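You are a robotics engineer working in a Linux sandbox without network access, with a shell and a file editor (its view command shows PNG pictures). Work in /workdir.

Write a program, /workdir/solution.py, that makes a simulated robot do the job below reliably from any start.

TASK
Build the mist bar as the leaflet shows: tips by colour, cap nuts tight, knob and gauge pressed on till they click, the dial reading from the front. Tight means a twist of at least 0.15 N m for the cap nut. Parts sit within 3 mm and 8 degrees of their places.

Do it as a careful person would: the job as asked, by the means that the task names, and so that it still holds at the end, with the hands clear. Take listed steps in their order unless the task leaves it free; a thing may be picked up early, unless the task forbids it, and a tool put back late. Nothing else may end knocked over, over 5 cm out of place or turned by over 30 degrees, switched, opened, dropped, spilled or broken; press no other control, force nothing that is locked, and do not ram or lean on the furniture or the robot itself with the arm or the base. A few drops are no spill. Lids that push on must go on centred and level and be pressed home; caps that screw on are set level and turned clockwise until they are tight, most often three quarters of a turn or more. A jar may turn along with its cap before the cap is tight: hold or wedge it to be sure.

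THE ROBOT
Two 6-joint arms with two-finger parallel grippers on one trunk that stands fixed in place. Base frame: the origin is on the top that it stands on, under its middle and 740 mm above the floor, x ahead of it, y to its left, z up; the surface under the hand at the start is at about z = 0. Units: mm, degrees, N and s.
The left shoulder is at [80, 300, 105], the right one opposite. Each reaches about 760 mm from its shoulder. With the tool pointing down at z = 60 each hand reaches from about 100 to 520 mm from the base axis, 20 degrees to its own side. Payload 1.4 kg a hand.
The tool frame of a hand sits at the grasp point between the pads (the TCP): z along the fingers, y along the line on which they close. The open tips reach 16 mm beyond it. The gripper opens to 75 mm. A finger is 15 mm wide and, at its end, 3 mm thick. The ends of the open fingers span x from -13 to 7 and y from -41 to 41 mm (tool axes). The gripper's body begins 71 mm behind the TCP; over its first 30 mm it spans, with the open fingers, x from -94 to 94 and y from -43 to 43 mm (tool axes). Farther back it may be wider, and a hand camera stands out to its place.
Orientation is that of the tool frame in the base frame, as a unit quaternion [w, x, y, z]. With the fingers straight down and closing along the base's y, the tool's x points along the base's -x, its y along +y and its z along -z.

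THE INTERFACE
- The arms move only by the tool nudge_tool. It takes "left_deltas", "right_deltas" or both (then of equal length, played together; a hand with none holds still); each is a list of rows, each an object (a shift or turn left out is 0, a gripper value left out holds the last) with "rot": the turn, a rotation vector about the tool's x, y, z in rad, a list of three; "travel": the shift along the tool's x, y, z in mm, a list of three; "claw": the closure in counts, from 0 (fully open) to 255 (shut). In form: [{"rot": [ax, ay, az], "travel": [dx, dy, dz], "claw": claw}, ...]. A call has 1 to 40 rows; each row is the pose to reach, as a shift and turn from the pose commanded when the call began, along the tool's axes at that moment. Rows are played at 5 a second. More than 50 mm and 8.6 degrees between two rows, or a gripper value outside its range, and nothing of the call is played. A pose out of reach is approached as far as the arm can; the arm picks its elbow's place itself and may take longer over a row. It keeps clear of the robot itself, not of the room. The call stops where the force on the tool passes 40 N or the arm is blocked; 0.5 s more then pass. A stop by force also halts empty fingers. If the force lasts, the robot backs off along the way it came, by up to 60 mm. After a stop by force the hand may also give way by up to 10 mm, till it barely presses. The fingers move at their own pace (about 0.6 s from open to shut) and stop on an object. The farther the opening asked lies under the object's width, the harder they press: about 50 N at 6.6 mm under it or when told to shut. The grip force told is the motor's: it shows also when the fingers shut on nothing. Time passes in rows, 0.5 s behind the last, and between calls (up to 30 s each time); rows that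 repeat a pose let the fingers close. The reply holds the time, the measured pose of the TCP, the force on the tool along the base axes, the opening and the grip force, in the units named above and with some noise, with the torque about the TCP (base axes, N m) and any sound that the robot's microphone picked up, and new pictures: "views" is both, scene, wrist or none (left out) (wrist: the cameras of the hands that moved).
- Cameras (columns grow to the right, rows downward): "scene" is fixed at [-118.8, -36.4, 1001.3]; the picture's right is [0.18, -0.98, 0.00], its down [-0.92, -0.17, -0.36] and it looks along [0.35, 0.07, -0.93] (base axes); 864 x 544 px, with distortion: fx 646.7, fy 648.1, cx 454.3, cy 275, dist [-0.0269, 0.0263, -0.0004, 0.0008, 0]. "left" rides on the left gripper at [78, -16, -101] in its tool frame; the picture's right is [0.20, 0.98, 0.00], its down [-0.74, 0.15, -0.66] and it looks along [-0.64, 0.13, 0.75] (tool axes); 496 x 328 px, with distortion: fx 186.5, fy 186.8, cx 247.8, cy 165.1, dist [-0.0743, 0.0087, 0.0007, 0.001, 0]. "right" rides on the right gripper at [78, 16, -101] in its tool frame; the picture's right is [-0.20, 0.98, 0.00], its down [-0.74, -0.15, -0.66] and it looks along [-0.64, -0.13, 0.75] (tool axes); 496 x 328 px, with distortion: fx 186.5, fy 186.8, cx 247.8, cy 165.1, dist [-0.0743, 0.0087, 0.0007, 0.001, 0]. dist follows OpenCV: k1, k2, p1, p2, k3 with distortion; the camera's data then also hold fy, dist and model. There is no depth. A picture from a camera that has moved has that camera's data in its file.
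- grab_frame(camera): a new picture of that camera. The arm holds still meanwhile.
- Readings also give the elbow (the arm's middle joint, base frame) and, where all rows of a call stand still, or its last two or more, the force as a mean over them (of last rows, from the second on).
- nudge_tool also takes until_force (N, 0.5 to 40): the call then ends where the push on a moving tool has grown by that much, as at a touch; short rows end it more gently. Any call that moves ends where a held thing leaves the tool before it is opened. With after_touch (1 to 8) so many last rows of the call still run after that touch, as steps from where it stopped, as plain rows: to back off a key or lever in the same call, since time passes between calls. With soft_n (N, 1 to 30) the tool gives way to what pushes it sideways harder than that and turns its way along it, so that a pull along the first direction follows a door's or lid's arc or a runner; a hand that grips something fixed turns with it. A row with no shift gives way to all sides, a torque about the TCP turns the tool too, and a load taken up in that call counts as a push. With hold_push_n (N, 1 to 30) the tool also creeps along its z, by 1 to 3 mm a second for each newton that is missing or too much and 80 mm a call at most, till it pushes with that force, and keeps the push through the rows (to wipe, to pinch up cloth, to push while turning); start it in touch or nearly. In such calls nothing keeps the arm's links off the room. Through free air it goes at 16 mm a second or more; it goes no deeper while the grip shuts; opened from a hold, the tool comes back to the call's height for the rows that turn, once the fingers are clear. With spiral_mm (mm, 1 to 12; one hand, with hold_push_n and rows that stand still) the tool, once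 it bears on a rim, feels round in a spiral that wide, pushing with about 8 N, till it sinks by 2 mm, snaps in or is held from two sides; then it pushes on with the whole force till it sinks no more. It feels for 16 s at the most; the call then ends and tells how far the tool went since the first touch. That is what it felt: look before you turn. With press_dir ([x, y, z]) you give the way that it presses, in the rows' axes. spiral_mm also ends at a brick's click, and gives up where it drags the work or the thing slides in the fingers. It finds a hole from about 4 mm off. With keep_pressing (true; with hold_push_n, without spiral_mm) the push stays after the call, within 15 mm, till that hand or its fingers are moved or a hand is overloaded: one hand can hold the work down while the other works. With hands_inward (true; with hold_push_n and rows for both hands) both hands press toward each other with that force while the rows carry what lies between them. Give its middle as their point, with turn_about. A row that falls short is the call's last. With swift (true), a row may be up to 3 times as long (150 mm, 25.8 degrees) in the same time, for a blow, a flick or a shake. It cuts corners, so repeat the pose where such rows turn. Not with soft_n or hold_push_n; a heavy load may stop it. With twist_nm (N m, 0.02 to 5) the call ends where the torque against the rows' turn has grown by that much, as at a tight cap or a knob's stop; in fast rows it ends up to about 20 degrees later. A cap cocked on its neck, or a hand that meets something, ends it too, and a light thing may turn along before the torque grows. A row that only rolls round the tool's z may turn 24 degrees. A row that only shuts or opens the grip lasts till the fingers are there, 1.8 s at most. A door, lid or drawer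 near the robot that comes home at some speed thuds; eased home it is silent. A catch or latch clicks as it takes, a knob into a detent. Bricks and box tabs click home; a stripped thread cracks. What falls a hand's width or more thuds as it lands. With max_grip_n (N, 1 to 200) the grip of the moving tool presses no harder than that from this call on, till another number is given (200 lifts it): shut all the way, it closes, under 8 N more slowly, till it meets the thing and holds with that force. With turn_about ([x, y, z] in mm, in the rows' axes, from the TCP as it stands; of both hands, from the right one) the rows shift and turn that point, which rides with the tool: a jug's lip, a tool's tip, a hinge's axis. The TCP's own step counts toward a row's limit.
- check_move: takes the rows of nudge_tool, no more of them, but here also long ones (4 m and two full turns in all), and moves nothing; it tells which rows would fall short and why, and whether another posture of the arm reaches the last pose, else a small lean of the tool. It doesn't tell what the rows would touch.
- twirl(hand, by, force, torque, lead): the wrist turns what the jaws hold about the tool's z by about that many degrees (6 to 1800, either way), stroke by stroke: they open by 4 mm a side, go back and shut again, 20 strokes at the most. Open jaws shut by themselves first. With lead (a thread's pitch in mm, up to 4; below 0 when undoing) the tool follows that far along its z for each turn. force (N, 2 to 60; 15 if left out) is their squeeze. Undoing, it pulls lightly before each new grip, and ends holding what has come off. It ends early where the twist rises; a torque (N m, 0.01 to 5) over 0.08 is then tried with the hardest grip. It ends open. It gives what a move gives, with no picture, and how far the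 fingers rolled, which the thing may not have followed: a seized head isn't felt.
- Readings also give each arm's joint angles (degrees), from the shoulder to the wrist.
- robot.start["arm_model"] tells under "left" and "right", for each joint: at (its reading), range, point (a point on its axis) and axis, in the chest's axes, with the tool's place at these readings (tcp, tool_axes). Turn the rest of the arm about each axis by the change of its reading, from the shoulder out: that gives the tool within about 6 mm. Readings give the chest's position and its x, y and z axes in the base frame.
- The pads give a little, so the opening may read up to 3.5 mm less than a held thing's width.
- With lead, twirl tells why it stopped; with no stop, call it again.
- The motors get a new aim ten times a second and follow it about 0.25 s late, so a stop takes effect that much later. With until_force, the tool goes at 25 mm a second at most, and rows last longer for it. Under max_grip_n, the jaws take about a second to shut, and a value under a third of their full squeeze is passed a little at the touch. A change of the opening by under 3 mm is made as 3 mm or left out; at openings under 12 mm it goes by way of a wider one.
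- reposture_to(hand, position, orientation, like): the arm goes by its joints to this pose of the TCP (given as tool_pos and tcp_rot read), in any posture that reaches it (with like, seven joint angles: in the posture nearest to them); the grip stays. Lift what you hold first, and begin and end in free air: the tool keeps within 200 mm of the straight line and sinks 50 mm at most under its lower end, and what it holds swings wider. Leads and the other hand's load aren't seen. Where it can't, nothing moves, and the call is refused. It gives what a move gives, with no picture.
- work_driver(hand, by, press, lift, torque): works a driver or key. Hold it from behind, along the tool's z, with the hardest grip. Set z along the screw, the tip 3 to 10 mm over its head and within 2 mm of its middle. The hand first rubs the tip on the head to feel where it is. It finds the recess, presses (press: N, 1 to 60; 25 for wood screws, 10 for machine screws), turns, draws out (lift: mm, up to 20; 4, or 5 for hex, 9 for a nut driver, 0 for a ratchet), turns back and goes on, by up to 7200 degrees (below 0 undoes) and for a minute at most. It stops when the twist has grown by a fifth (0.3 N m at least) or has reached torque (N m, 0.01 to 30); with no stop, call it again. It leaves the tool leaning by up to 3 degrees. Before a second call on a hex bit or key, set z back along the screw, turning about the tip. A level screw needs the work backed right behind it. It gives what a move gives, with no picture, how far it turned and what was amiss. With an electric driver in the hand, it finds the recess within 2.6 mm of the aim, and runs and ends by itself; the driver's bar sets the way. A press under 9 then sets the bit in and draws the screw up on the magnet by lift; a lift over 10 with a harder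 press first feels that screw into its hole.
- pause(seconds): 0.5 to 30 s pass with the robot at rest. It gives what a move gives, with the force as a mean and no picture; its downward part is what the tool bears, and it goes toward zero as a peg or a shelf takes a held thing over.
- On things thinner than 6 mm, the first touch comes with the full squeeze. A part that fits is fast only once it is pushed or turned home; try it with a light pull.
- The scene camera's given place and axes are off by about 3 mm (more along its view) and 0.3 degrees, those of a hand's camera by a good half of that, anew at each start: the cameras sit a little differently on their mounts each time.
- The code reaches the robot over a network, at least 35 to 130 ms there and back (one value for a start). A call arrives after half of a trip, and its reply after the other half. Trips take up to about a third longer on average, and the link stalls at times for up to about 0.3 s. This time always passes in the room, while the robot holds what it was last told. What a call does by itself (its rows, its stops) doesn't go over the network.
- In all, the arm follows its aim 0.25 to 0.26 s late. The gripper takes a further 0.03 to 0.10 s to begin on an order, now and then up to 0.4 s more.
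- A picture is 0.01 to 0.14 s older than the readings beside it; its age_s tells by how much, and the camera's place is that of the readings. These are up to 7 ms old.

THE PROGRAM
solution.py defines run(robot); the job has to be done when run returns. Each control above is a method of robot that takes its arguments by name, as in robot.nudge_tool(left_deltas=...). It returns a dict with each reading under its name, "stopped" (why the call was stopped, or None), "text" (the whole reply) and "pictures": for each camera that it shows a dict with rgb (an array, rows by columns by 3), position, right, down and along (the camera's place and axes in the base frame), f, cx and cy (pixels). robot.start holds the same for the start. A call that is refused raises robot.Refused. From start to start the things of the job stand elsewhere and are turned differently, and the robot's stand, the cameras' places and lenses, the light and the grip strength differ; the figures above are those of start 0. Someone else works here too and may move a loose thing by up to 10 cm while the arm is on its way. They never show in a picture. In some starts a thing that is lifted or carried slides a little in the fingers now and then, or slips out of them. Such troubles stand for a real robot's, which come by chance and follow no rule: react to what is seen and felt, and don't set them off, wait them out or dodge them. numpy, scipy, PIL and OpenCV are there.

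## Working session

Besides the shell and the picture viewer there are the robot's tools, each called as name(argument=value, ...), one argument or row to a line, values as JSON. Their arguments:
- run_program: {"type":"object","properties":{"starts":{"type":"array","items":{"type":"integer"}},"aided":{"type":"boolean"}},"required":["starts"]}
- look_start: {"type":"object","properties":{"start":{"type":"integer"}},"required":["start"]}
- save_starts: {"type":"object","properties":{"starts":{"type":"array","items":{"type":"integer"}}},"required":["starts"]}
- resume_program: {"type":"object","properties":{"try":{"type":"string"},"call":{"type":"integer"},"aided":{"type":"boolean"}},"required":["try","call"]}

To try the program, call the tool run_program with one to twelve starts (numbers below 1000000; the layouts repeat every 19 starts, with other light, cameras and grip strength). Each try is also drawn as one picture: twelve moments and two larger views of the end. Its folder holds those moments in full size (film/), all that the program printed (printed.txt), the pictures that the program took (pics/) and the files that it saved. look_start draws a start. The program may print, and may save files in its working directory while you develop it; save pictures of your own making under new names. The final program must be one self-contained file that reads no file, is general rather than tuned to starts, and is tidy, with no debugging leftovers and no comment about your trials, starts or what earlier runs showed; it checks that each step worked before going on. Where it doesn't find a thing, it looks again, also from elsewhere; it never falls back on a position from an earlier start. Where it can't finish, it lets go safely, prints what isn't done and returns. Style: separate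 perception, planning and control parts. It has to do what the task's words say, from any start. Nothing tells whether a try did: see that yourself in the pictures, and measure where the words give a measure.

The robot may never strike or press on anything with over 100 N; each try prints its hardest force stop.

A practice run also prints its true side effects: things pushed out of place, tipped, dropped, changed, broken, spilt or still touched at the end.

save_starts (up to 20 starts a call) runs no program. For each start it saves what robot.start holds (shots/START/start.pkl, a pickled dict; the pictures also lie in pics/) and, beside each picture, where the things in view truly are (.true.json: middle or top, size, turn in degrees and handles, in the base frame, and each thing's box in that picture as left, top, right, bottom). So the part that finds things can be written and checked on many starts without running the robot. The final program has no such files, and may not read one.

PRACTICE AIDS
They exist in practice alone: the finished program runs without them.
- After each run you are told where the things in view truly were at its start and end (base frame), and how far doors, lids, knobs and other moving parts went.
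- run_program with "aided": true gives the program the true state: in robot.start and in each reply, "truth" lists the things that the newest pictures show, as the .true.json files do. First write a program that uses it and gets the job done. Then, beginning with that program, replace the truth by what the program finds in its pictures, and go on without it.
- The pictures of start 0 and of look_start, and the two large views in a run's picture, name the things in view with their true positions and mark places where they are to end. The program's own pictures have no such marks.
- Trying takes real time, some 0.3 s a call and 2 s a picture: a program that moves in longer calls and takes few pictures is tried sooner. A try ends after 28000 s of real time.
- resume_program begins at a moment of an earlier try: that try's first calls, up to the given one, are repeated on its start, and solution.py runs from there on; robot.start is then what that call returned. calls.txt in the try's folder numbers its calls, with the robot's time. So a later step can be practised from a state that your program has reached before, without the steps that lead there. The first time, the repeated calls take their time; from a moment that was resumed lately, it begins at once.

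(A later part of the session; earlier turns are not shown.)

```bash
cd /workdir; cat src/i*.py src/j*.py
```

```text
# =============================================================================
# Control: taking a part and putting it in its place
# =============================================================================

class Handler:
    """Carries out one move of one part."""

    HOVER = 2.5          # height over a rim from which the part is aimed
    PROBE = 5.0          # how far the aim goes under a rim; the soft arm turns that into about 3 N
    CAUGHT = 2.5         # depth under the rim that shows that the part has found its way in
    NUT_TORQUE = 0.25    # N m; well over what counts as tight
    LEAST_STROKES = 6    # a nut that binds sooner is not on its thread

    def __init__(self, worker, move):
        self.worker, self.scene, self.move = worker, worker.scene, move
        self.hand, self.kind, self.hold = worker.hand_of(move.arm), move.part.kind, None
        self.view = None  # the last picture with a good view of the part where it lay

    # ---- Taking, carrying and putting down

    def arrive(self, tool, held=(), opening=None):
        self.worker.travel(self.hand, tool, held, opening=opening)
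        self.hand.relax()

    def sighted(self, reach):
        """The part, where the newest good view of it shows it."""
        part, solids = self.move.part, self.scene.solids(without=self.move.part)
        if nearest_views([self.hand.look()], part.middle, solids, 1):
            self.view = self.hand.look()
        return located(part, [self.view], solids, reach) if self.view else part

    def track(self, tool, reach=6):
        """The grasp, following the part to where the hand's camera shows it."""
        case('track', self)  #DEV
        part, seen = self.move.part, self.sighted(reach)
        trace('   track %.2f' % seen.score, local(self.hand, seen.middle - part.middle), truth(self.kind, seen.middle), None if self.view is self.hand.look() else 'old')  #DEV
        if seen.score < FAIR_SCORE:
            raise Trouble(f"the {self.kind.name} is not where it was")
        tool, part.pose = seen.pose @ inverse(part.pose) @ tool, seen.pose
        return tool

    def feel_floor(self, tool):
        """The grasp, corrected in height by touching what the part rests on, if the fingertips come that near to it."""
        hand, part = self.hand, self.move.part
        floor, solids = self.scene.floor_at(part.middle), self.scene.solids(without=part)
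        gap = apply(tool, FINGERTIP)[:, 2].min() - floor
        if gap > 10 or room_around(hand.arm, raised(tool, 1 - gap)[None], (self.move.opening,), solids)[0] < 0.5:
            return tool
        hand.glide(raised(tool, 3 - gap), 40)
        hand.inch(hand.tool[:3, 3], (tool[2, 3] - gap - 7 - hand.tool[2, 3]) * Z_AXIS, SHOULDER, 4)
        error = np.clip(apply(hand.tool, FINGERTIP)[:, 2].min() - floor, -4, 4)
        trace('  floor', round(gap, 1), 'err %.1f' % error, hand.reply[hand.side + '_force'])  #DEV
        part.pose = raised(part.pose, error)
        return raised(tool, error)

    def approach(self):
        """Brings the open fingers round the part."""
        hand = self.hand
        self.arrive(self.move.grasp, opening=self.move.opening)
        tool = self.track(self.move.grasp)
        hand.glide(raised(tool, 22), 100, look=True)
        tool = self.feel_floor(self.track(tool))
        for attempt in range(6):
            miss = tool[:3, 3] - hand.tool[:3, 3]
            if attempt and norm(miss[:2]) < 1.2 and abs(miss[2]) < 0.7:
                break
            if norm(miss) > 4:
                hand.glide(tool, look=True)
            else:
                hand.inch(hand.tool[:3, 3], miss, SHOULDER + WRIST, look=True)
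            tool = self.track(tool, 4)
        trace('  take tries', attempt, 'miss', miss)  #DEV

    def take(self):
        hand, part = self.hand, self.move.part
        self.approach()
        hand.close(self.kind.grip.force, look=True)
        if abs(hand.opening - self.kind.grip.width + 1) > 3.5:
            raise Trouble(f"the fingers did not close on the {self.kind.name}")
        case('closed', self)  #DEV
        self.hold = Hold(hand.look(), self.sighted(4))
        trace('  closed %.1f' % hand.opening, 'mid', apply(self.hold.frame, self.kind.shape.middle), truth(self.kind, part.middle))  #DEV
        self.scene.loose.remove(part)
        hand.glide(raised(hand.tool, 30), 60, look=True)
        self.check_hold()
        if part.keyed:
            self.hold.frame = self.hold.frame @ flat_pose(0, 0, needle_turn([(hand.look(), self.held_pose())]))

    @property
    def holding(self):
        return self.hold is not None and self.hand.opening > self.kind.grip.width / 3

    def check_hold(self):
        """Makes sure that the part is still held, and follows any slip."""
        if not self.holding:
            raise Trouble(f"the {self.kind.name} has slipped out of the fingers")
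        case('slip', self)  #DEV
        self.hold.follow_slip(self.hand.look(), self.scene.solids())

    def held_pose(self):
        """The part's pose in the newest picture."""
        case('held', self)  #DEV
        frame = self.hold.seen_in(self.hand.look(), self.scene.solids()) if self.holding else None
        if frame is None:
            raise Trouble(f"the {self.kind.name} is not seen in the fingers")
        return frame

    def release_for(self, goals):
        """The best tool pose that brings the part, as it is held now, to one of some poses."""
        options = [self.worker.planner.release(self.move.part, self.hand.arm, inverse(self.hold.frame), goal)
                   for goal in goals]
        cost, tool = min([NO_WAY] + options, key=cost_of)
        if tool is None or not np.isfinite(cost):
            raise Trouble(f"the {self.kind.name} can't be set down the way it is held")
        return tool

    def carry(self, goals, height):
        """Brings the part to a height above one of some poses. Returns the tool's pose for setting it there."""
        for _ in range(3):
            tool, before = self.release_for(goals), self.hold.frame
            self.arrive(raised(tool, height), [self.hold.corners()])
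            self.check_hold()
            if angle_between(before[:3, 2], self.hold.frame[:3, 2]) < rad(2):
                break
        trace('  carry', yt(tool), calls())  #DEV
        tool = shifted(tool, tool[:3, :3] @ (before - self.hold.frame)[:3, 3])
        self.hand.glide(raised(tool, height), 80, look=True)
        return tool

    def put_down(self, goals):
        """Sets the part on the table, at one of some poses."""
        hand = self.hand
        tool = self.carry(goals, 10)
        hand.glide(raised(tool, 3), 40)
        hand.inch(hand.tool[:3, 3], (tool[2, 3] - 5 - hand.tool[2, 3]) * Z_AXIS, SHOULDER, 4)
        expected = Part(self.kind, hand.tool @ self.hold.frame)
        self.let_go()
        pictures = [hand.look()]
        hand.glide(above(hand.tool), 100, look=True)
        pictures.append(hand.look())
        part = self.scene.examine(self.kind, expected.middle, pictures, expected.axis)
        trace('  put down', round(part.score, 2), part.axis, truth(self.kind, part.middle))  #DEV
        if part.score < FAIR_SCORE:
            raise Trouble(f"the {self.kind.name} did not stay where it was put")
        self.scene.add_loose(part, pictures)

    def let_go(self):
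        """Opens the fingers, at first just enough for the part to settle between them, and draws them off."""
        self.hold = None
        self.hand.ease()
        for spare in (1.5, 8):
            self.hand.open(self.kind.grip.width + spare)
        self.hand.glide(raised(self.hand.tool, 24), 60, look=True)

    def give_up(self):
        """Frees the hand after a trouble: what it still holds goes back onto the table."""
        with contextlib.suppress(Trouble):
            self.hand.ease()
        for goals in self.worker.planner.resting_places(self.move.part) if self.holding else []:
            with contextlib.suppress(Trouble):
                if self.holding:
                    return self.put_down(goals)
        with contextlib.suppress(Trouble):
            self.let_go()

    # ---- Fitting

    def miss(self, port):
        """The part's foot, and the way from there to the middle of the rim, as the newest picture shows them."""
        frame = self.held_pose()
        mouth = self.scene.mouth(self.hand.look(), port, [(self.kind.shape, frame)])
        self.shown = frame, mouth  #DEV
        return frame[:3, 3], mouth + self.kind.fit.entry * Z_AXIS - frame[:3, 3]

    @property
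    def depth(self):
        """How far the part's foot is under the rim."""
        return self.kind.fit.entry - (self.hand.tool @ self.hold.frame)[2, 3]

    def level_axes(self):
        """Level directions along and across the camera's line of sight."""
        across = unit(self.hand.tool[:3, 1] * (1, 1, 0))
        return np.array([np.cross(across, Z_AXIS), across])

    def touch_down(self, port, aside, tolerance=0.45):
        """Aims at the rim's middle, or `aside` it, and lowers the part till it rests."""
        hand = self.hand
        for attempt in range(8):
            foot, miss = self.miss(port)
            falling = hand.slopes(foot)[SHOULDER[0]]
            across = (miss + aside @ self.level_axes() - falling * miss[2] / falling[2]) * (1, 1, 0)
            hovering = abs(miss[2] + self.HOVER) < 1.2
            if hovering and norm(across) < tolerance * (1 + attempt / 6) or attempt == 7:
                break
            if hovering and norm(across) < 2.5:
                hand.inch(foot, across, WRIST, look=True)
            else:
                hand.inch(foot, across + (miss[2] + self.HOVER) * Z_AXIS, SHOULDER + WRIST, look=True)
        trace('   hover', attempt, local(hand, miss), 'lean %.0f' % deg(angle_between(self.shown[0][:3, 2], Z_AXIS)), truth(self.kind, apply(self.shown[0], self.kind.shape.middle) - self.shown[1] + self.scene.port(port)[:3, 3] * (1, 1, 0), hand))  #DEV
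        hand.inch(foot, (miss[2] - self.PROBE - 2 * (not self.hold.height_known)) * Z_AXIS, SHOULDER, 3)

    def back_off(self, port):
        """Lifts the part off the rim on which it stands, after noting how high it sits in the fingers."""
        foot, miss = self.miss(port)
        self.hold.stands_at(self.hand.look(), self.held_pose(), foot[2] + miss[2])
        trace('   rim z %.1f' % miss[2], 'then', local(self.hand, self.miss(port)[1]), truth(self.kind, apply(self.shown[0], self.kind.shape.middle) - self.shown[1] + self.scene.port(port)[:3, 3] * (1, 1, 0), self.hand))  #DEV
        self.hand.inch(foot, self.HOVER * Z_AXIS, SHOULDER, look=True)

    def engage(self, port):
        """Gets the part started in or on its place. Tells whether that worked."""
        hand, fit = self.hand, self.kind.fit
        self.carry([self.move.goal], fit.entry - fit.seat + 10)
        hand.glide(shifted(hand.tool, self.miss(port)[1] + 5 * Z_AXIS), 40, look=True)
        search = HoleSearch()
        for _ in range(8):
            if not self.hold.height_known:
                self.touch_down(port, np.array([0, 4.0]), 1.0)
                self.back_off(port)
            self.touch_down(port, search.next_place())
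            if 0.7 < self.depth < self.CAUGHT + 1:
                hand.wiggle()
            trace('  peck %.1f' % self.depth, hand.reply[hand.side + '_force'])  #DEV
            if self.depth > self.CAUGHT:
                return True
            search.rule_out(self.level_axes() @ -self.miss(port)[1])
            shot(self, port)  #DEV
            if self.depth < 0.7:
                self.back_off(port)
            else:
                hand.inch(hand.tool[:3, 3], (self.depth + self.HOVER) * Z_AXIS, SHOULDER, look=True)
        self.hold.height_known = False
        return False

    def sink(self):
        """Lowers the engaged part as far as the fingers allow."""
        hand, fit = self.hand, self.kind.fit
        for attempt in range(4):
            short = fit.entry - fit.release - self.depth
            if short < 1 + attempt / 2:
                trace('  sunk', attempt, '%.1f' % short, 'tips %.1f' % apply(hand.tool, FINGERTIP)[:, 2].min(), truth(self.kind, apply(hand.tool @ self.hold.frame, self.kind.shape.middle), hand))  #DEV
                return
            hand.glide(raised(hand.tool, -short - 2), 15)
            if attempt:
                hand.wiggle()
        raise Trouble(f"the {self.kind.name} jams")

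    def snap_home(self, clicks):
        """Presses the engaged part till the hand has heard more than so many clicks."""
        self.hand.glide(raised(self.hand.tool, self.depth + self.kind.fit.seat - self.kind.fit.entry), 15)
        for force in (5, 10, 15, 19, 23, 27, 31, 34):
            if self.hand.clicks > clicks:
                trace('  snapped before', force, yaw_of(self.kind, self.hand.tool[:3, 3]))  #DEV
                return
            self.hand.press(force)
        if self.hand.clicks == clicks:
            raise Trouble(f"the {self.kind.name} does not click")

    def set_on_thread(self, port):
        """Lowers the cap nut over the tip and turns it backward, so that it drops onto its thread.

        Returns the joint readings of that backward stroke.
        """
        hand, fit = self.hand, self.kind.fit
        self.carry([self.move.goal], fit.entry - fit.seat + 32)
        for height in (28, 12, 3):
            hand.glide(shifted(hand.tool, self.miss(port)[1] + height * Z_AXIS), 40, look=True)
        foot, miss = self.miss(port)
        axis = pose(foot + miss + (fit.release - fit.entry) * Z_AXIS)
        start = inverse(axis) @ shifted(hand.tool, axis[:3, 3] - foot)
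        stroke = hand.arm.solve(np.array([axis @ flat_pose(0, 0, angle) @ start for angle in STROKE]))
        hand.follow(hand.pushing(stroke[:1], 2), 15)
        hand.follow(hand.pushing(stroke, 2))
        if self.depth < self.CAUGHT + 1:
            hand.wiggle()
        trace('  depth %.1f' % self.depth, truth(self.kind, axis[:3, 3] + 12 * Z_AXIS, hand))  #DEV
        if self.depth < self.CAUGHT + 1:
            raise Trouble("the cap nut does not drop onto its thread")
        self.hold = None
        return stroke

    def binds_within(self, stroke, angle):
        """Turns the cap nut through one stroke. Tells whether it met the full torque within an angle."""
        try:
            self.hand.follow(self.hand.pushing(stroke[::-1], 2), twist_nm=self.NUT_TORQUE)
        except Stopped as stop:
            if "torque" not in str(stop):
                raise
            trace('   turned %.0f' % deg(self.hand.joints[5] - stroke[-1, 5]), self.hand.reply[self.hand.side + '_ft_torque'][2], yaw_of(self.kind, self.move.goal[:3, 3]))  #DEV
            return abs(self.hand.joints[5] - stroke[-1, 5]) < angle
        return False

    def screw_tight(self, stroke):
        """Turns the cap nut clockwise, stroke by stroke, till it binds and then hardly turns with a fresh grip."""
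        hand, snug = self.hand, False
        for count in range(22):
            hand.ease()
            hand.open(self.kind.grip.width + 9)
            hand.follow(stroke if count else stroke[-1:])
            hand.close(45)
            was_snug, snug = snug, self.binds_within(stroke, rad(35) if snug else np.inf)
            if count < 1 or count > 10: trace('  stroke', count, hand.tool[:3, 3], yt(hand.tool), truth(self.kind, self.move.goal[:3, 3] + 12 * Z_AXIS, hand), yaw_of(self.kind, self.move.goal[:3, 3]), heard(hand))  #DEV
            if snug and was_snug:
                if count < self.LEAST_STROKES:
                    raise Trouble("the cap nut binds before it is home")
                return
        raise Trouble("the cap nut does not get tight")

    def install(self, port):
        """Puts the part in or on a port in the way that its kind takes."""
        clicks = self.hand.clicks
        if self.kind is NUT:
            self.screw_tight(self.set_on_thread(port))
        elif not any(self.engage(port) for _ in range(2)):
            raise Trouble(f"the {self.kind.name} does not go in")
        elif self.kind in FASTENED:
            self.snap_home(clicks)
        else:
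            self.sink()
        self.let_go()


# =============================================================================
# The job
# =============================================================================

MOVES_PER_STEP = 10


def leaflet_steps(patch_colours):
    """The steps in the leaflet's order, each a kind of part and its port."""
    tips = [TIPS[colour] for colour in patch_colours]
    nozzles = [step for kinds in ([STRAINER] * 3, [SEAL] * 3, tips, [NUT] * 3) for step in zip(kinds, NOZZLE_PORTS)]
    return nozzles + [(SPOOL, VALVE_PORT), (KNOB, VALVE_PORT), (GAUGE, GAUGE_PORT)]


def is_home(part):
    return part is not None and part.pose[2, 3] < part.kind.fit.seat + 3


def try_move(worker, move, port):
    """Carries out a move. Tells whether the part was fitted (True), put down (None) or met with trouble (False)."""
    handler = Handler(worker, move)
    trace(move.part.kind.name, port, handler.hand.side, yt(move.grasp), yt(move.release), 'cost %.1f' % move.cost, move.part.middle, '->', move.goal[:3, 3], 'call', calls())  #DEV
    try:
        handler.take()
        if is_on_table(move.goal):
            return handler.put_down([move.goal])
        handler.install(port)
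        return True
    except Trouble as trouble:
        print(f"Trying again, as {trouble}.")
        trace('TROUBLE', trouble, calls())  #DEV
        worker.planner.failures.append(move)
        handler.give_up()
        return False


def do_step(worker, kind, port):
    """Brings one part to its port, finding it anew after any trouble. Tells whether it is seen to be home."""
    scene = worker.scene
    for _ in range(MOVES_PER_STEP):
        move = worker.planner.next_move(kind, scene.seat_of(kind, port))
        if not move: trace('NO MOVE', kind.name, [(p.middle, p.axis) for p in scene.loose if p.kind is kind])  #DEV
        fitted_now = try_move(worker, move, port) if move else False
        if fitted_now is None:
            continue
        if fitted_now: snap(worker.busy, [(kind.shape, scene.seat_of(kind, port))], scene.port(port)[:3, 3] + (0, 0, 10), 'home'); trace('  home?', truth(kind, apply(scene.seat_of(kind, port), kind.shape.middle), worker.busy), yaw_of(kind, scene.port(port)[:3, 3]))  #DEV
        if fitted_now and is_home(scene.seen_on(port, kind, [worker.busy.look()])):
            return True
        trace('LOOK AGAIN', calls())  #DEV
        pictures = worker.look_again()
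        part = scene.seen_on(port, kind, pictures) if scene.missing(kind) else None
        if is_home(part) and (fitted_now or kind not in FASTENED):
            return True
        if part and kind is NUT:
            return False
        if part:
            scene.loose.append(part)
    return False


def run(robot):
    worker = Worker(robot)
    if not worker.survey():
        print("Not done: the bar was not found.")
        return
    blocked = set()
    for kind, port in leaflet_steps(worker.scene.patch_colours):
        if port not in blocked and do_step(worker, kind, port):
            worker.scene.stacks[port].append(Part(kind, worker.scene.seat_of(kind, port)))
        else:
            blocked.add(port)
            print(f"Not done: the {kind.name} on port {port + 1} from the left.")
    worker.park()
```

```bash
cd /workdir; cat src/b*.py
```

```text
# =============================================================================
# Models of the parts, the fixtures and the robot
# =============================================================================

@dataclass(frozen=True)
class Grip:
    """How the fingers take a part."""
    height: float   # of the place where the pads take it, from its foot
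    depth: float    # how far the fingertips reach beyond that place
    width: float
    force: float


@dataclass(frozen=True)
class Fit:
    """The heights of a part's foot on its way onto the bar."""
    entry: float    # where it stands on a rim if it is off centre
    release: float  # where the hand lets go
    seat: float


@dataclass(frozen=True, eq=False)
class Kind:
    """A kind of part. Its frame has z along its axis, from its foot up."""
    name: str
    count: int
    colour: str     # the material by which it is found
    grip: Grip
    fit: Fit
    shape: Turned
    flange: Turned = None  # what stands out beyond the grip, and is in the way of the fingers


TIP_COLOURS = ("red", "yellow", "blue")
TIPS = {colour: Kind(colour + " tip", 1, colour, Grip(10, 3, 11.5, 25), Fit(62, 57, 57), Turned(
    (0, 12), (3.6, 12, colour), (3.6, 0, colour), (8.4, 0, colour), (8.4, 2.5, colour), (5.6, 2.5, colour),
    (5.6, 14, colour), (3.7, 17.8, colour), (0, 17.8, colour)), cylinder(8.4, 2.5)) for colour in TIP_COLOURS}
STRAINER = Kind("strainer", 3, "green", Grip(24.5, 5, 17, 25), Fit(48, 33, 26), Turned(
    (0, 0), (4.3, 0, "steel"), (5.8, 1.6, "steel"), (5.8, 21.2, "steel"), (8.3, 21.2, "green"), (8.3, 26.6, "green"),
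    (3.4, 26.6, "green"), (3.3, 34.8, "green"), (0, 34.8, "green")))
SEAL = Kind("seal", 3, "black", Grip(2, 1.8, 17, 14), Fit(62, 54, 53), Turned(
    (3.7, 0), (8.5, 0, "black"), (8.5, 3.7, "black"), (3.7, 3.7, "black"), (3.7, 0, "black")))
NUT = Kind("cap nut", 3, "black", Grip(18, 5, 32, 30), Fit(48, 41, 37.5), Turned(
    (11.5, 0), (15.7, 0, "black"), (15.7, 24.7, "black"), (6, 24.7, "black"), (6, 22, "black"), (11.5, 22, "black"),
    (11.5, 0, "black")))
SPOOL = Kind("spool", 1, "brass", Grip(21, 5, 14, 30), Fit(48, 35, 22), Turned(
    (0, 0.5), (6.7, 0.5, "brass"), (6.9, 5.7, "brass"), (6.9, 7.7, "black"), (6.9, 17.8, "brass"), (6.9, 19.8, "black"),
    (6.9, 26, "brass"), (3, 26, "brass"), (3, 38, "brass"), (0, 38, "brass")))
KNOB = Kind("knob", 1, "orange", Grip(11, 6, 34, 45), Fit(60, 48, 48), Turned(
    (0, 0), (16.5, 0, "orange"), (16.5, 15.5, "orange"), (15, 18, "orange"), (0, 18, "orange")))
GAUGE = Kind("gauge", 1, "white", Grip(30, 8, 40, 45), Fit(48, 34, 34), Turned(
    (0, 0), (5, 0, "brass"), (5, 14, "brass"), (8, 14, "brass"), (8, 22, "brass"), (19.8, 22, "steel"),
    (19.8, 37.5, "steel"), (0, 37.5, "white")))
NEEDLE_ANGLE = rad(133)  # from the top of the dial, which is the gauge's x
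KINDS = (GAUGE, KNOB, NUT, STRAINER, *TIPS.values(), SPOOL, SEAL)
FASTENED = NUT, KNOB, GAUGE  # the others drop into place

# The bar's frame lies on the table under its middle, with x away from the robot.
BAR_TOP, PORT_TOP = 33.0, 47.0
VALVE_PORT, NOZZLE_PORTS, GAUGE_PORT = 0, (1, 2, 3), 4
PORT_PLACES = np.array([(7, y, PORT_TOP) for y in (125, 60, 0, -60, -125)])
PORT_SHAPES = [Turned(foot, (*shoulder, "brass"), (bore, 0, "brass"), (bore, -30, "brass")) for foot, shoulder, bore in (
    ((12.3, -14), (12.3, -0.2), 7.7), *[((11, -12.3), (10.2, 1.5), 6.5)] * 3, ((12.3, -14), (12.3, 0), 5.8))]
PATCH_PLACES = np.array([(-18.5, y, BAR_TOP) for y in (60, 0, -60)])
BAR_BLOCKS = [box((-25, 25), (-160, 160), (0, BAR_TOP)), box((16, 62), (82, 102), (0, 46)),
              box((16, 62), (-102, -82), (0, 46)), box((-9, 9), (160, 195), (0, 25))]


@dataclass(frozen=True)
class BoardLayout:
    """What a board carries. Its x runs along its length, and its raised strip lies at positive y."""
    holes: list   # the open ones in the strip
    pegs: list    # each a solid with its pose
    seats: list   # each a kind and where its foot is when the board holds it


BOARD_SIZE, STRIP_TOP = (170, 100), 14
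BOARD_BLOCKS = [(box((-85, 85), (-50, 50), (0, 4)), pose()), (box((-85, 85), (6, 50), (0, STRIP_TOP)), pose())]
BOARD_LAYOUTS = [
    BoardLayout([(x, 28, STRIP_TOP) for x in (-55, 0, 55)], [(cylinder(3, 17), pose((x, -26, 0))) for x in (-55, 0, 55)],
                [(SEAL, (x, -26, 12)) for x in (-55, 0, 55)]),
    BoardLayout([(-45, 28, STRIP_TOP)], [(cylinder(3, 12), pose((x, -32, 0))) for x in (-55, 0, 55)],
                [(GAUGE, (40, 28, 4))])]

# The leaflet leans back from its lower edge, which runs along its frame's y.
LEAFLET_WIDTH = 420
LEAFLET_BLOCK = Convex([(x, y, z) for y in (-LEAFLET_WIDTH / 2, LEAFLET_WIDTH / 2)
                        for x, z in ((0, 0), (195, 0), (130, 265), (195, 265))])

TABLE_HALF_WIDTH = 600  # the bar is in the table's middle
MAST, ARM_FOOT = cylinder(52, 1000), cylinder(56, 160)

# The gripper, in the tool's frame. A finger's pad lies in the plane y = 0.
FINGER_REACH = 15.5
FINGERTIP = [(6.6, 0, 14.8), (-4.8, 0, 15), (6.6, 2.7, 14.8), (-4.8, 2.7, 15),
             (6.6, 0, -12), (-27, 0, -12), (6.8, 7.3, -12), (-12, 7.3, -12)]
FINGER_SHANK = FINGERTIP[4:] + [(7, 0, -62), (-76, 0, -62), (7, 28, -62), (-76, 14, -62)]
FINGERS = {side: [Convex(np.array(corners) * (1, side, 1)) for corners in (FINGERTIP, FINGER_SHANK)]
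           for side in (-1, 1)}
GRIPPER_BLOCKS = [box((-94, 8), (-45, 45), (-145, -69)), box((-100, 12), (-55, 55), (-260, -145))]
CAMERA_BLOCK = box((-16, 16), (-16, 16), (-26, 4))  # in the camera's frame


def gripper_solids(opening):
    """The gripper's solids, each with its pose in the tool's frame."""
    fingers = [(piece, pose(side * opening / 2 * Y_AXIS)) for side in FINGERS for piece in FINGERS[side]]
    return fingers + [(block, pose()) for block in GRIPPER_BLOCKS]


class Arm:
    """The joints of one arm, and how its true pose differs from what its motors read.

    `errors` holds the offset of each joint, the TCP's remaining shift in the
    start posture, the shift and turn of the camera on its mount, and how much
    more than usual the big joints and the wrist sag under the arm's weight.
    """

    OFFSETS, SHIFT, MOUNT, SOFTNESS = slice(0, 6), slice(6, 9), slice(9, 15), slice(15, 17)
    ERROR_SPREAD = np.r_[rad([0.5, 0.4, 0.4, 3.5, 2.5, 2.0]), [2.5] * 3, [1.7] * 3, [rad(0.17)] * 3, 0.3, 0.3]
    PLAY = rad([0.09, 0.04, 0.04, 0.1, 0.1, 0.07])      # what no calibration takes out
    LINK_MASSES = np.array([0, 1.5, 1.0, 0.5, 0.4, 0.9])  # kg
    GIVE = rad([0, 0.05, 0.06, 0.47, 0.75, 0])           # per N m, unseen by the motors
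    STIFFNESS = np.array([80, 80, 80, 10, 10, 10])       # N m per radian between a motor and its aim

    def __init__(self, model, chest, mount):
        real = [i for i, axis in enumerate(model["axis"]) if norm(axis) > 0.5]
        self.real = real
        self.home = rad(model["at"])[real]
        self.limits = rad(model["range"])[real].T
        self.points = apply(chest, model["point"])[real]
        self.axes = unit(np.array(model["axis"])[real] @ chest[:3, :3].T)
        self.home_tool = chest @ pose(model["tcp"], squared_up(model["tool_axes"]))
        self.twists = np.zeros((6, 4, 4))
        self.twists[:, :3, :3] = np.cross(np.eye(3), self.axes[:, None])
        self.twists[:, :3, 3] = np.cross(self.points, self.axes)
        self.base = self.points[0] * (1, 1, 0)
        self.nominal_mount = mount
        self.errors = np.zeros(len(self.ERROR_SPREAD))

    def chain(self, joints):
        """The tool's pose as read, and a point and the direction of each joint's axis."""
        angle = (joints - self.home)[..., None, None]
        steps = np.eye(4) + np.sin(angle) * self.twists + (1 - np.cos(angle)) * (self.twists @ self.twists)
        frames = np.stack(list(itertools.accumulate(np.moveaxis(steps, -3, 0), np.matmul)), -3)
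        points = (frames[..., :3, :3] @ self.points[..., None])[..., 0] + frames[..., :3, 3]
        return frames[..., -1, :, :] @ self.home_tool, points, (frames[..., :3, :3] @ self.axes[..., None])[..., 0]

    def read_tool(self, joints):
        return self.chain(joints)[0]

    def true_joints(self, joints, errors):
        tool, points, axes = self.chain(joints)
        hand = points[..., 5:, :] + 40 * tool[..., None, :3, 2]
        centres = np.concatenate([(points[..., :-1, :] + points[..., 1:, :]) / 2, hand], -2)
        moments = np.cumsum((self.LINK_MASSES[:, None] * centres)[..., ::-1, :], -2)[..., ::-1, :]
        levers = moments - np.cumsum(self.LINK_MASSES[::-1])[::-1, None] * points
        torques = (np.cross(levers, -9.81e-3 * Z_AXIS) * axes).sum(-1)
        return joints + errors[self.OFFSETS] + torques * self.GIVE * (1 + np.repeat(errors[self.SOFTNESS], 3))

    def drift(self, errors):
        """The shift that leaves the TCP's reading about right in the start posture."""
        return errors[self.SHIFT] + (self.home_tool - self.read_tool(self.true_joints(self.home, errors)))[:3, 3]

    def tool(self, joints, errors=None):
        """The tool's true pose at these joint readings."""
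        errors = self.errors if errors is None else errors
        return shifted(self.read_tool(self.true_joints(joints, errors)), self.drift(errors))

    def mount(self, errors=None):
        """The camera's true pose in the tool's frame."""
        return moved(self.nominal_mount, (self.errors if errors is None else errors)[self.MOUNT])

    def lead_for(self, joints, force, twist=0.0):
        """How far the joints' aim must lead them for the TCP to exert a force (N) and an upward twist (N m)."""
        tool, points, axes = self.chain(self.true_joints(joints, self.errors))
        return (np.cross(axes, tool[:3, 3] - points) @ force / 1000 + twist * axes[:, 2]) / self.STIFFNESS

    def usable_limits(self):
        """Readings between which both the controller and the true joints allow a joint to go."""
        offsets = self.errors[self.OFFSETS]
        return self.limits[0] - np.minimum(offsets, 0), self.limits[1] - np.maximum(offsets, 0)

    def posture_for(self, targets):
        """Rough joints for tool poses that point more or less down."""
        azimuth = heading_of(targets[..., :3, 3] - self.base)
        joints = np.broadcast_to(self.home, azimuth.shape + (6,)).copy()
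        joints[..., 0] += self.axes[0, 2] * wrap(azimuth - heading_of(self.points[3] - self.base))
        facing = heading_of(np.cross(targets[..., :3, 1], Z_AXIS))
        joints[..., 5] = wrap(facing - azimuth).clip(*self.limits[:, 5])
        return joints

    def solve_read(self, targets, joints, limits, rounds=14):
        """Joints within the limits whose readings come nearest to the targets; position counts most."""
        joints = np.array(joints)
        for _ in range(rounds):
            tool, points, axes = self.chain(joints)
            miss = np.concatenate([(targets - tool)[..., :3, 3], 15 * np.cross(
                tool[..., :3, :3], targets[..., :3, :3], axis=-2).sum(-1)], -1)
            if np.abs(miss).max() < 1e-3:
                break
            moves = np.concatenate([np.cross(axes, tool[..., None, :3, 3] - points), 30 * axes], -1)
            for _ in range(2):
                normal = moves @ np.swapaxes(moves, -1, -2) + np.eye(6)
                step = np.linalg.solve(normal, moves @ miss[..., None])[..., 0]
                pinned = ((joints <= limits[0]) & (step < 0)) | ((joints >= limits[1]) & (step > 0))
                if not pinned.any():
                    break
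                moves = moves * ~pinned[..., None]
            step /= np.maximum(1, np.abs(step).max(-1, keepdims=True) / 0.4)
            joints = (joints + step).clip(*limits)
        return joints

    def solve(self, targets, joints=None):
        """Joint readings at which the tool truly comes nearest to the targets."""
        joints = self.posture_for(targets) if joints is None else joints
        targets, (low, high) = shifted(targets, -self.drift(self.errors)), self.usable_limits()
        for rounds in (14, 3):
            error = self.true_joints(joints, self.errors) - joints
            joints = self.solve_read(targets, joints + error, (low + error, high + error), rounds) - error
        return joints
```

```bash
cd /workdir; cat tr.sh z1.py z2.py za.py y4.py; ls runs | tail -8; cat devkit.py
```

```text
#!/bin/bash
# troubles with the move they belong to; $1 = run glob, $2 = lines of context
for d in runs/$1; do echo "== $d $(grep -a '^sightings' $d/log.txt)"; grep -v "torque grew" $d/log.txt | awk -v n=${2:-1} '/^[a-z ]+ [0-4] (left|right)/{m=$0} {b[NR]=$0} /TROUBLE|NO MOVE/{print m; for(i=NR-n;i<=NR;i++) print "    " b[i]}' | cut -c1-${3:-190}; done
import sys
from devkit import *
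run,lo,hi=sys.argv[1],int(sys.argv[2]),int(sys.argv[3]);key=sys.argv[4]
log=load(f'runs/{run}/log.pkl')
for i in range(lo,hi):
    n,k,o=log[i];s=k['hand']
    T=[(t['centre'],t['tilt'],t['foot_top_z']) for t in o.get('truth') or [] if key in t['name']]
    print(i,n[:6],{a:b for a,b in k.items() if a not in('hand','position','like','orientation')},o[s+'_tool_pos'],o[s+'_force'],o[s+'_width'],o[s+'_grip_force'],T if len(T)<2 else [t for t in T if norm(np.array(t[0])-o[s+'_tool_pos'])<60],o['text'].partition('heard:')[2].split('\n')[0])
import sys
from devkit import *
run,lo,hi=sys.argv[1],int(sys.argv[2]),int(sys.argv[3])
log=load(f'runs/{run}/log.pkl')
for i in range(lo,hi):
    n,k,o=log[i];s=k['hand']
    print(i,o[s+'_tool_pos'],o[s+'_joint angles'],[(t['name'][-8:],t['centre'],t['tilt'],t['foot_top_z']) for t in o.get('truth') or [] if norm((np.array(t['centre'])-o[s+'_tool_pos'])[:2])<25])
import sys
from devkit import *
# pictures of calls lo..hi that show point
run,lo,hi=sys.argv[1],int(sys.argv[2]),int(sys.argv[3]);c=np.array(eval(sys.argv[4]),float);N=int(sys.argv[5]);items=eval(sys.argv[6]) if len(sys.argv)>6 else []
log=load(f'runs/{run}/log.pkl');H={s:Hand(Fake(log[0][2]),s) for s in('left','right')}
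for n in pickle.load(open(f'runs/{run}/notes.pkl','rb')):
    if 'scene' in n: H[n['side']].arm.errors=n['errors']
got=[]
for i in range(lo,hi):
    n,k,o=log[i];h=H[k['hand']];h.take_in(o);p=h.picture
    if p and p.lens.shows(p.pixels(c),10): got.append((norm(p.eye-c),p,i))
ims=[]
for d,p,i in sorted(got,key=lambda g:g[0])[:N]:
    im=np.ascontiguousarray(draw(p,items,4,c,36));cv2.putText(im,'%d d%d'%(i,d),(3,18),0,.6,(0,255,255),1,cv2.LINE_AA);ims.append(im)
mont(ims,5,'tmp/m.png',s=1)
import sys
from devkit import *
ims=[]
for a in sys.argv[1:]:
    run,rng=a.split(':');lo,hi=map(int,rng.split('-'));seen=set()
    for p,part,sc,t,n in cases(run,'track closed slip held'):
        if lo<=p.call<=hi and p.call not in seen:
            seen.add(p.call)
            im=np.ascontiguousarray(draw(p,part.solids() if len(seen)%2==0 or 1 else [],4,part.middle,34));cv2.putText(im,'%s %d %s'%(run[-2:],p.call,n['tag']),(3,18),0,.6,(0,255,255),1,cv2.LINE_AA);ims.append(im)
mont(ims,6,'tmp/m.png',s=1)
027_start7
028_start7
029_start11
029_start16
029_start4
029_start6
029_start7
029_start8
"""development only: recording wrapper, replay helpers, drawing"""
import pickle,os,time,glob
import numpy as np,cv2
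import mist
from mist import *
from mont import mont
np.set_printoptions(precision=2,suppress=True,linewidth=190)
class Rec:
    def __init__(s,robot): s.r=robot;s.start=robot.start;s.log=[];s.Refused=robot.Refused;s.f=open('rgb.bin','wb');s.note('start',{},robot.start)
    def note(s,name,k,o):
        o=dict(o)
        if o.get('pictures'):
            o['pictures']={c:dict(v) for c,v in o['pictures'].items()}
            for v in o['pictures'].values():
                a=np.ascontiguousarray(v['rgb']);v['rgb']=(s.f.tell(),a.shape);s.f.write(a.tobytes())
        s.log.append((name,k,o))
    def __getattr__(s,name):
        def f(**k):
            if len(s.log)>Dev.cap: raise SystemError('too many calls')
            o=getattr(s.r,name)(**k);s.note(name,{a:b for a,b in k.items() if 'deltas' not in a}|{'hand':k.get('hand') or ('left' if 'left_deltas' in k else 'right')},o);return o
        return f
    def save(s,name='log.pkl'): s.f.close();pickle.dump(s.log,open(name,'wb'))
    def truth(s): return merged_truth(s.log)
def load(path):
    log=pickle.load(open(path,'rb'));b=os.path.dirname(path)+'/rgb.bin'
    if os.path.exists(b):
        m=np.memmap(b,'u1','r')
        for n,k,o in log:
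            for v in (o.get('pictures') or {}).values():
                at,sh=v['rgb'];v['rgb']=np.asarray(m[at:at+int(np.prod(sh))]).reshape(sh)
    return log
NAME={'green strainer':STRAINER,'black seal':SEAL,'cap nut':NUT,'brass valve spool':SPOOL,'orange valve knob':KNOB,'pressure gauge':GAUGE,**{c+' spray tip':TIPS[c] for c in TIPS}}
def merged_truth(log):
    T=[]
    for n,k,o in log:
        for t in o.get('truth') or []:
            T=[u for u in T if not(u['name']==t['name'] and (norm(np.array(u['centre'])-t['centre'])<8 or t['name'] not in('green strainer','black seal','cap nut')))]+[t]
    return T
class Fake:
    def __init__(s,start): s.start=start
def replay(path):
    log=load(path);hands={h:Hand(Fake(log[0][2]),h) for h in('left','right')};pics=[]
    for h in hands.values(): h.picture.side=h.side;h.picture.call=0;pics.append(h.picture)
    for i,(n,k,o) in enumerate(log[1:],1):
        if 'left_tool_pos' in o:
            h=hands[k['hand']];h.take_in(o)
            if h.picture: h.picture.side=h.side;h.picture.call=i;pics.append(h.picture)
    return log,hands,pics
def draw(p,items,s=3,around=None,size=40,flip=True):
    im=cv2.resize(np.clip(p.rgb[...,::-1]*(125/p.table_colour[1]),0,255).astype('u1'),None,fx=s,fy=s,interpolation=cv2.INTER_CUBIC)
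    for solid,T in items:
        if not p.lens.shows(p.pixels(apply(T,solid.middle)),-30): continue
        for u in outline_of(p,solid,T,[]).pixels: cv2.circle(im,tuple(int(v) for v in np.round(((u+.5)*s-.5)*8)),4,(255,0,255),-1,cv2.LINE_AA,3)
    if around is not None:
        c=p.pixels(around).round().astype(int).clip(size,[495-size,327-size]);im=im[(c[1]-size)*s:(c[1]+size)*s,(c[0]-size)*s:(c[0]+size)*s]
    return im[::-1,::-1] if flip else im
def rim_fit(items):
    """items: (picture, shape, frame, others); prints dr,dz per rim"""
    from collections import defaultdict
    A=defaultdict(list)
    for p,sh,F,oth in items:
        o=outline_of(p,sh,F,oth)
        if len(o.pixels)<8: continue
        off,w=edge_offsets(p,o.pixels,o.normals,2.0)
        rr=norm(o.points[:,:2],axis=1);rad_=np.c_[unit(o.points[:,:2]),0*rr]
        jr=((p.pixels(apply(F,o.points+.01*rad_))-o.pixels)*o.normals).sum(1)/.01
        jz=((p.pixels(apply(F,o.points+.01*Z_AXIS))-o.pixels)*o.normals).sum(1)/.01
        for i in range(len(rr)):
            m=np.flatnonzero((abs(sh.profile[:,0]-rr[i])<1e-3)&(abs(sh.profile[:,1]-o.points[i,2])<1e-3))
            if len(m): A['rim',*map(float,sh.profile[m[0]])].append((jr[i],jz[i],off[i],w[i]))
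            else: A['side',float(round(rr[i])),0].append((jr[i],0,off[i],w[i]))
    for k,a in sorted(A.items()):
        a=np.array(a);x=np.zeros(2)
        for _ in range(10):
            w=a[:,3]/(1+((a[:,2]-a[:,:2]@x)/.5)**2);N=a[:,:2].T@(w[:,None]*a[:,:2])+.01*np.eye(2);x=np.linalg.solve(N,a[:,:2].T@(w*a[:,2]))
        if len(a)>20: print('   ',k,'n',len(a),'w%.2f'%a[:,3].mean(),'dr,dz',x)
def cached_scene(k):
    d=pickle.load(open(f'/workdir/tmp/scene{k}.pkl','rb'));hands={h:Hand(Fake(d['start']),h) for h in('left','right')}
    for s,h in hands.items(): h.arm.errors=d['errors'][s];h.arm.side=s
    sc=Scene([h.arm for h in hands.values()])
    sc.bar=Fixture([(b,pose()) for b in BAR_BLOCKS]+list(zip(PORT_SHAPES,map(pose,PORT_PLACES))),d['bar']);sc.leaflet=Fixture([(LEAFLET_BLOCK,pose())],d['leaf'])
    sc.boards=[Fixture(BOARD_BLOCKS+BOARD_LAYOUTS[i].pegs,p,BOARD_LAYOUTS[i]) for p,i in d['boards']];sc.loose=[Part(KINDS[i],p,1.5) for i,p in d['parts']];sc.bare_table=d['bare'];sc.patch_colours=TIP_COLOURS
    return hands,sc
def yt(T):
    yaw=heading_of(np.cross(T[:3,1],Z_AXIS));z=T[:3,2]
    return '%d/%d'%(round(deg(yaw)),round(deg(np.arctan2(z[:2]@(np.cos(yaw),np.sin(yaw)),-z[2]))))
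def truth_of(r,kind,near):
    T=[t for t in (r.log[-1][2].get('truth') or []) if NAME.get(t['name']) is kind]
    if not T: return None
    t=min(T,key=lambda t:norm(np.array(t['centre'])-near));return t
def tstr(r,kind,near):
    t=truth_of(r,kind,near)
    return 'T?' if t is None or norm(np.array(t['centre'])-near)>40 else 'T%s t%d z%s'%(np.round(np.array(t['centre'])-near,1).tolist(),t['tilt'],t['foot_top_z'])

AIMS=[]
def log_aims():
    old=Hand.play
    def play(s,path,*a,**k):
        before=s.joints.copy();ok=old(s,path,*a,**k);r=s.reply
        AIMS.append(dict(side=s.side,before=before,aim=np.array(path[-1]),q=s.joints.copy(),F=r[s.side+'_force'],M=r.get(s.side+'_mean force'),T=r[s.side+'_ft_torque'],ok=ok,k=list(k),t=r['time_s'],n=len(path)))
        return ok
    Hand.play=play

class Replay:
    Refused=RuntimeError
    def __init__(s,path): s.log=load(path);s.start=s.log[0][2];s.i=0
    def __getattr__(s,name):
        def f(**k):
            s.i+=1;assert s.log[s.i][0]==name,(s.i,name,s.log[s.i][0]);return s.log[s.i][2]
        return f
def calibrated(path,n=27):
    log,hands,pics=replay(path);sv=[p for p in pics if p.call<n]
    sc=Scene([h.arm for h in hands.values()]);sc.calibrate(sv);sc.find_fixtures(sv);sc.find_parts(sv);sc.refine_calibration(sv)
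    return log,hands,{p.call:p for p in pics},sc

class Dev: r=None;log=None;shots=[];cap=1300;notes=[]
def trace(*a): print(*[x for x in a if x is not None],file=Dev.log,flush=True)
def local(hand,v):
    y=unit(hand.tool[:3,1]*(1,1,0));x=np.cross(y,Z_AXIS);return '(%.1f %.1f %.1f)'%(v@x,v@y,v[2])
def truth(kind,near,hand=None):
    t=truth_of(Dev.r,kind,near)
    if t is None or norm(np.array(t['centre'])-near)>40: return 'T?'
    d=np.array(t['centre'])-near
    return 'T%s t%d z%d-%d'%(local(hand,d-(1.3,.3,0)) if hand else '(%.1f %.1f %.1f)'%tuple(d),t['tilt'],*t['foot_top_z'])
def snap(hand,items,c,tag):
    im=np.ascontiguousarray(draw(hand.look(),items,4,c,36));cv2.putText(im,tag,(3,18),0,.7,(0,255,255),1,cv2.LINE_AA);Dev.shots.append(im)
def shot(h,port): snap(h.hand,[(h.kind.shape,h.shown[0])],h.shown[0][:3,3],h.kind.name[:6]+' %d'%len(Dev.r.log))
def keep(tag,**k): Dev.notes.append(pickle.loads(pickle.dumps(dict(tag=tag,call=len(Dev.r.log)-1,**k))))
def calls(): return len(Dev.r.log)
def yaw_of(kind,near):
    t=truth_of(Dev.r,kind,near);return t and 'yaw %d'%t['yaw']
def heard(hand): return hand.reply['text'].partition('heard:')[2].split('\n')[0]
def begin(robot):
    Dev.r=Rec(robot);Dev.log=open('log.txt','w')
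    for f in(trace,local,truth,shot,snap,yt,calls,yaw_of,heard,keep): setattr(mist,f.__name__,f)
    return Dev.r
def end():
    Dev.r.save();pickle.dump(Dev.notes,open('notes.pkl','wb'))
    if Dev.shots: mont(Dev.shots,10,'shots.png',s=.5)

def holds(run):
    """each hold of a run: dict with kind, note, and the list of (picture, note, truth)"""
    log=load(f'/workdir/runs/{run}/log.pkl');notes=pickle.load(open(f'/workdir/runs/{run}/notes.pkl','rb'));out=[]
    def pic(h,i):
        while not (log[i][2].get('pictures') or {}).get(h.side): i-=1
        h.take_in(log[i][2]);h.picture.call=i;return h.picture
    for n in notes:
        if n['tag']=='hold':
            h=Hand(Fake(log[0][2]),n['side']);h.arm.errors=n['errors'];kind=KINDS[n['kind']]
            sc=Scene([h.arm]);sc.bar=Fixture([(b,pose()) for b in BAR_BLOCKS]+list(zip(PORT_SHAPES,map(pose,PORT_PLACES))),n['bar'])
            sc.stacks=[[Part(KINDS[k],p) for k,p in s] for s in n['stacks']]
            out.append(dict(run=run,kind=kind,note=n,scene=sc,hand=h,seq=[],log=log))
        elif n['tag']!='seen': continue
        p=pic(h,n['call'])
        if out[-1]['seq'] and out[-1]['seq'][-1][0].call==p.call: continue
        c=apply(p.tool@n['grip'],kind.shape.middle)
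        T=[t for t in log[p.call][2].get('truth') or [] if NAME.get(t['name']) is kind and norm(np.array(t['centre'])-c)<40]
        out[-1]['seq'].append((p,n,min(T,key=lambda t:norm(np.array(t['centre'])-c)) if T else None))
    return out

def scene_state(sc):
    P=lambda ps:[(KINDS.index(p.kind),p.pose) for p in ps]
    return dict(bar=sc.bar.pose,leaf=sc.leaflet and sc.leaflet.pose,boards=[(b.pose,BOARD_LAYOUTS.index(b.layout)) for b in sc.boards],loose=P(sc.loose),stacks=[P(s) for s in sc.stacks])
def scene_from(d,arms):
    sc=Scene(arms);P=lambda ps:[Part(KINDS[i],p,1.5) for i,p in ps]
    sc.bar=Fixture([(b,pose()) for b in BAR_BLOCKS]+list(zip(PORT_SHAPES,map(pose,PORT_PLACES))),d['bar']);sc.leaflet=d['leaf'] is not None and Fixture([(LEAFLET_BLOCK,pose())],d['leaf'])
    sc.boards=[Fixture(BOARD_BLOCKS+BOARD_LAYOUTS[i].pegs,p,BOARD_LAYOUTS[i]) for p,i in d['boards']];sc.loose=P(d['loose']);sc.stacks=[P(s) for s in d['stacks']]
    return sc
def case(tag,h,**k):
    h.hand.look()
    keep(tag,kind=KINDS.index(h.kind),side=h.hand.side,errors=h.hand.arm.errors,scene=scene_state(h.scene),part=h.move.part.pose,frame=h.hold and h.hold.frame,move=id(h),**k)
_begin=begin
def begin(robot):
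    r=_begin(robot);mist.case=case;return r
def cases(run,tag):
    log=load(f'/workdir/runs/{run}/log.pkl');hands={s:Hand(Fake(log[0][2]),s) for s in('left','right')}
    for n in pickle.load(open(f'/workdir/runs/{run}/notes.pkl','rb')):
        if n['tag'] not in tag.split() or 'scene' not in n: continue
        h=hands[n['side']];h.arm.errors=n['errors'];i=n['call'];h.take_in(log[i][2]);p=h.picture;p.call=i;kind=KINDS[n['kind']]
        sc=scene_from(n['scene'],[x.arm for x in hands.values()])
        part=Part(kind,n['part'] if n['frame'] is None else p.tool@n['frame']);sc.loose=[x for x in sc.loose if norm(x.pose-n['part'])>1e-6]
        T=[t for t in log[i][2].get('truth') or [] if NAME.get(t['name']) is kind and norm(np.array(t['centre'])-part.middle)<45]
        yield p,part,sc,min(T,key=lambda t:norm(np.array(t['centre'])-part.middle)) if T else None,n
```

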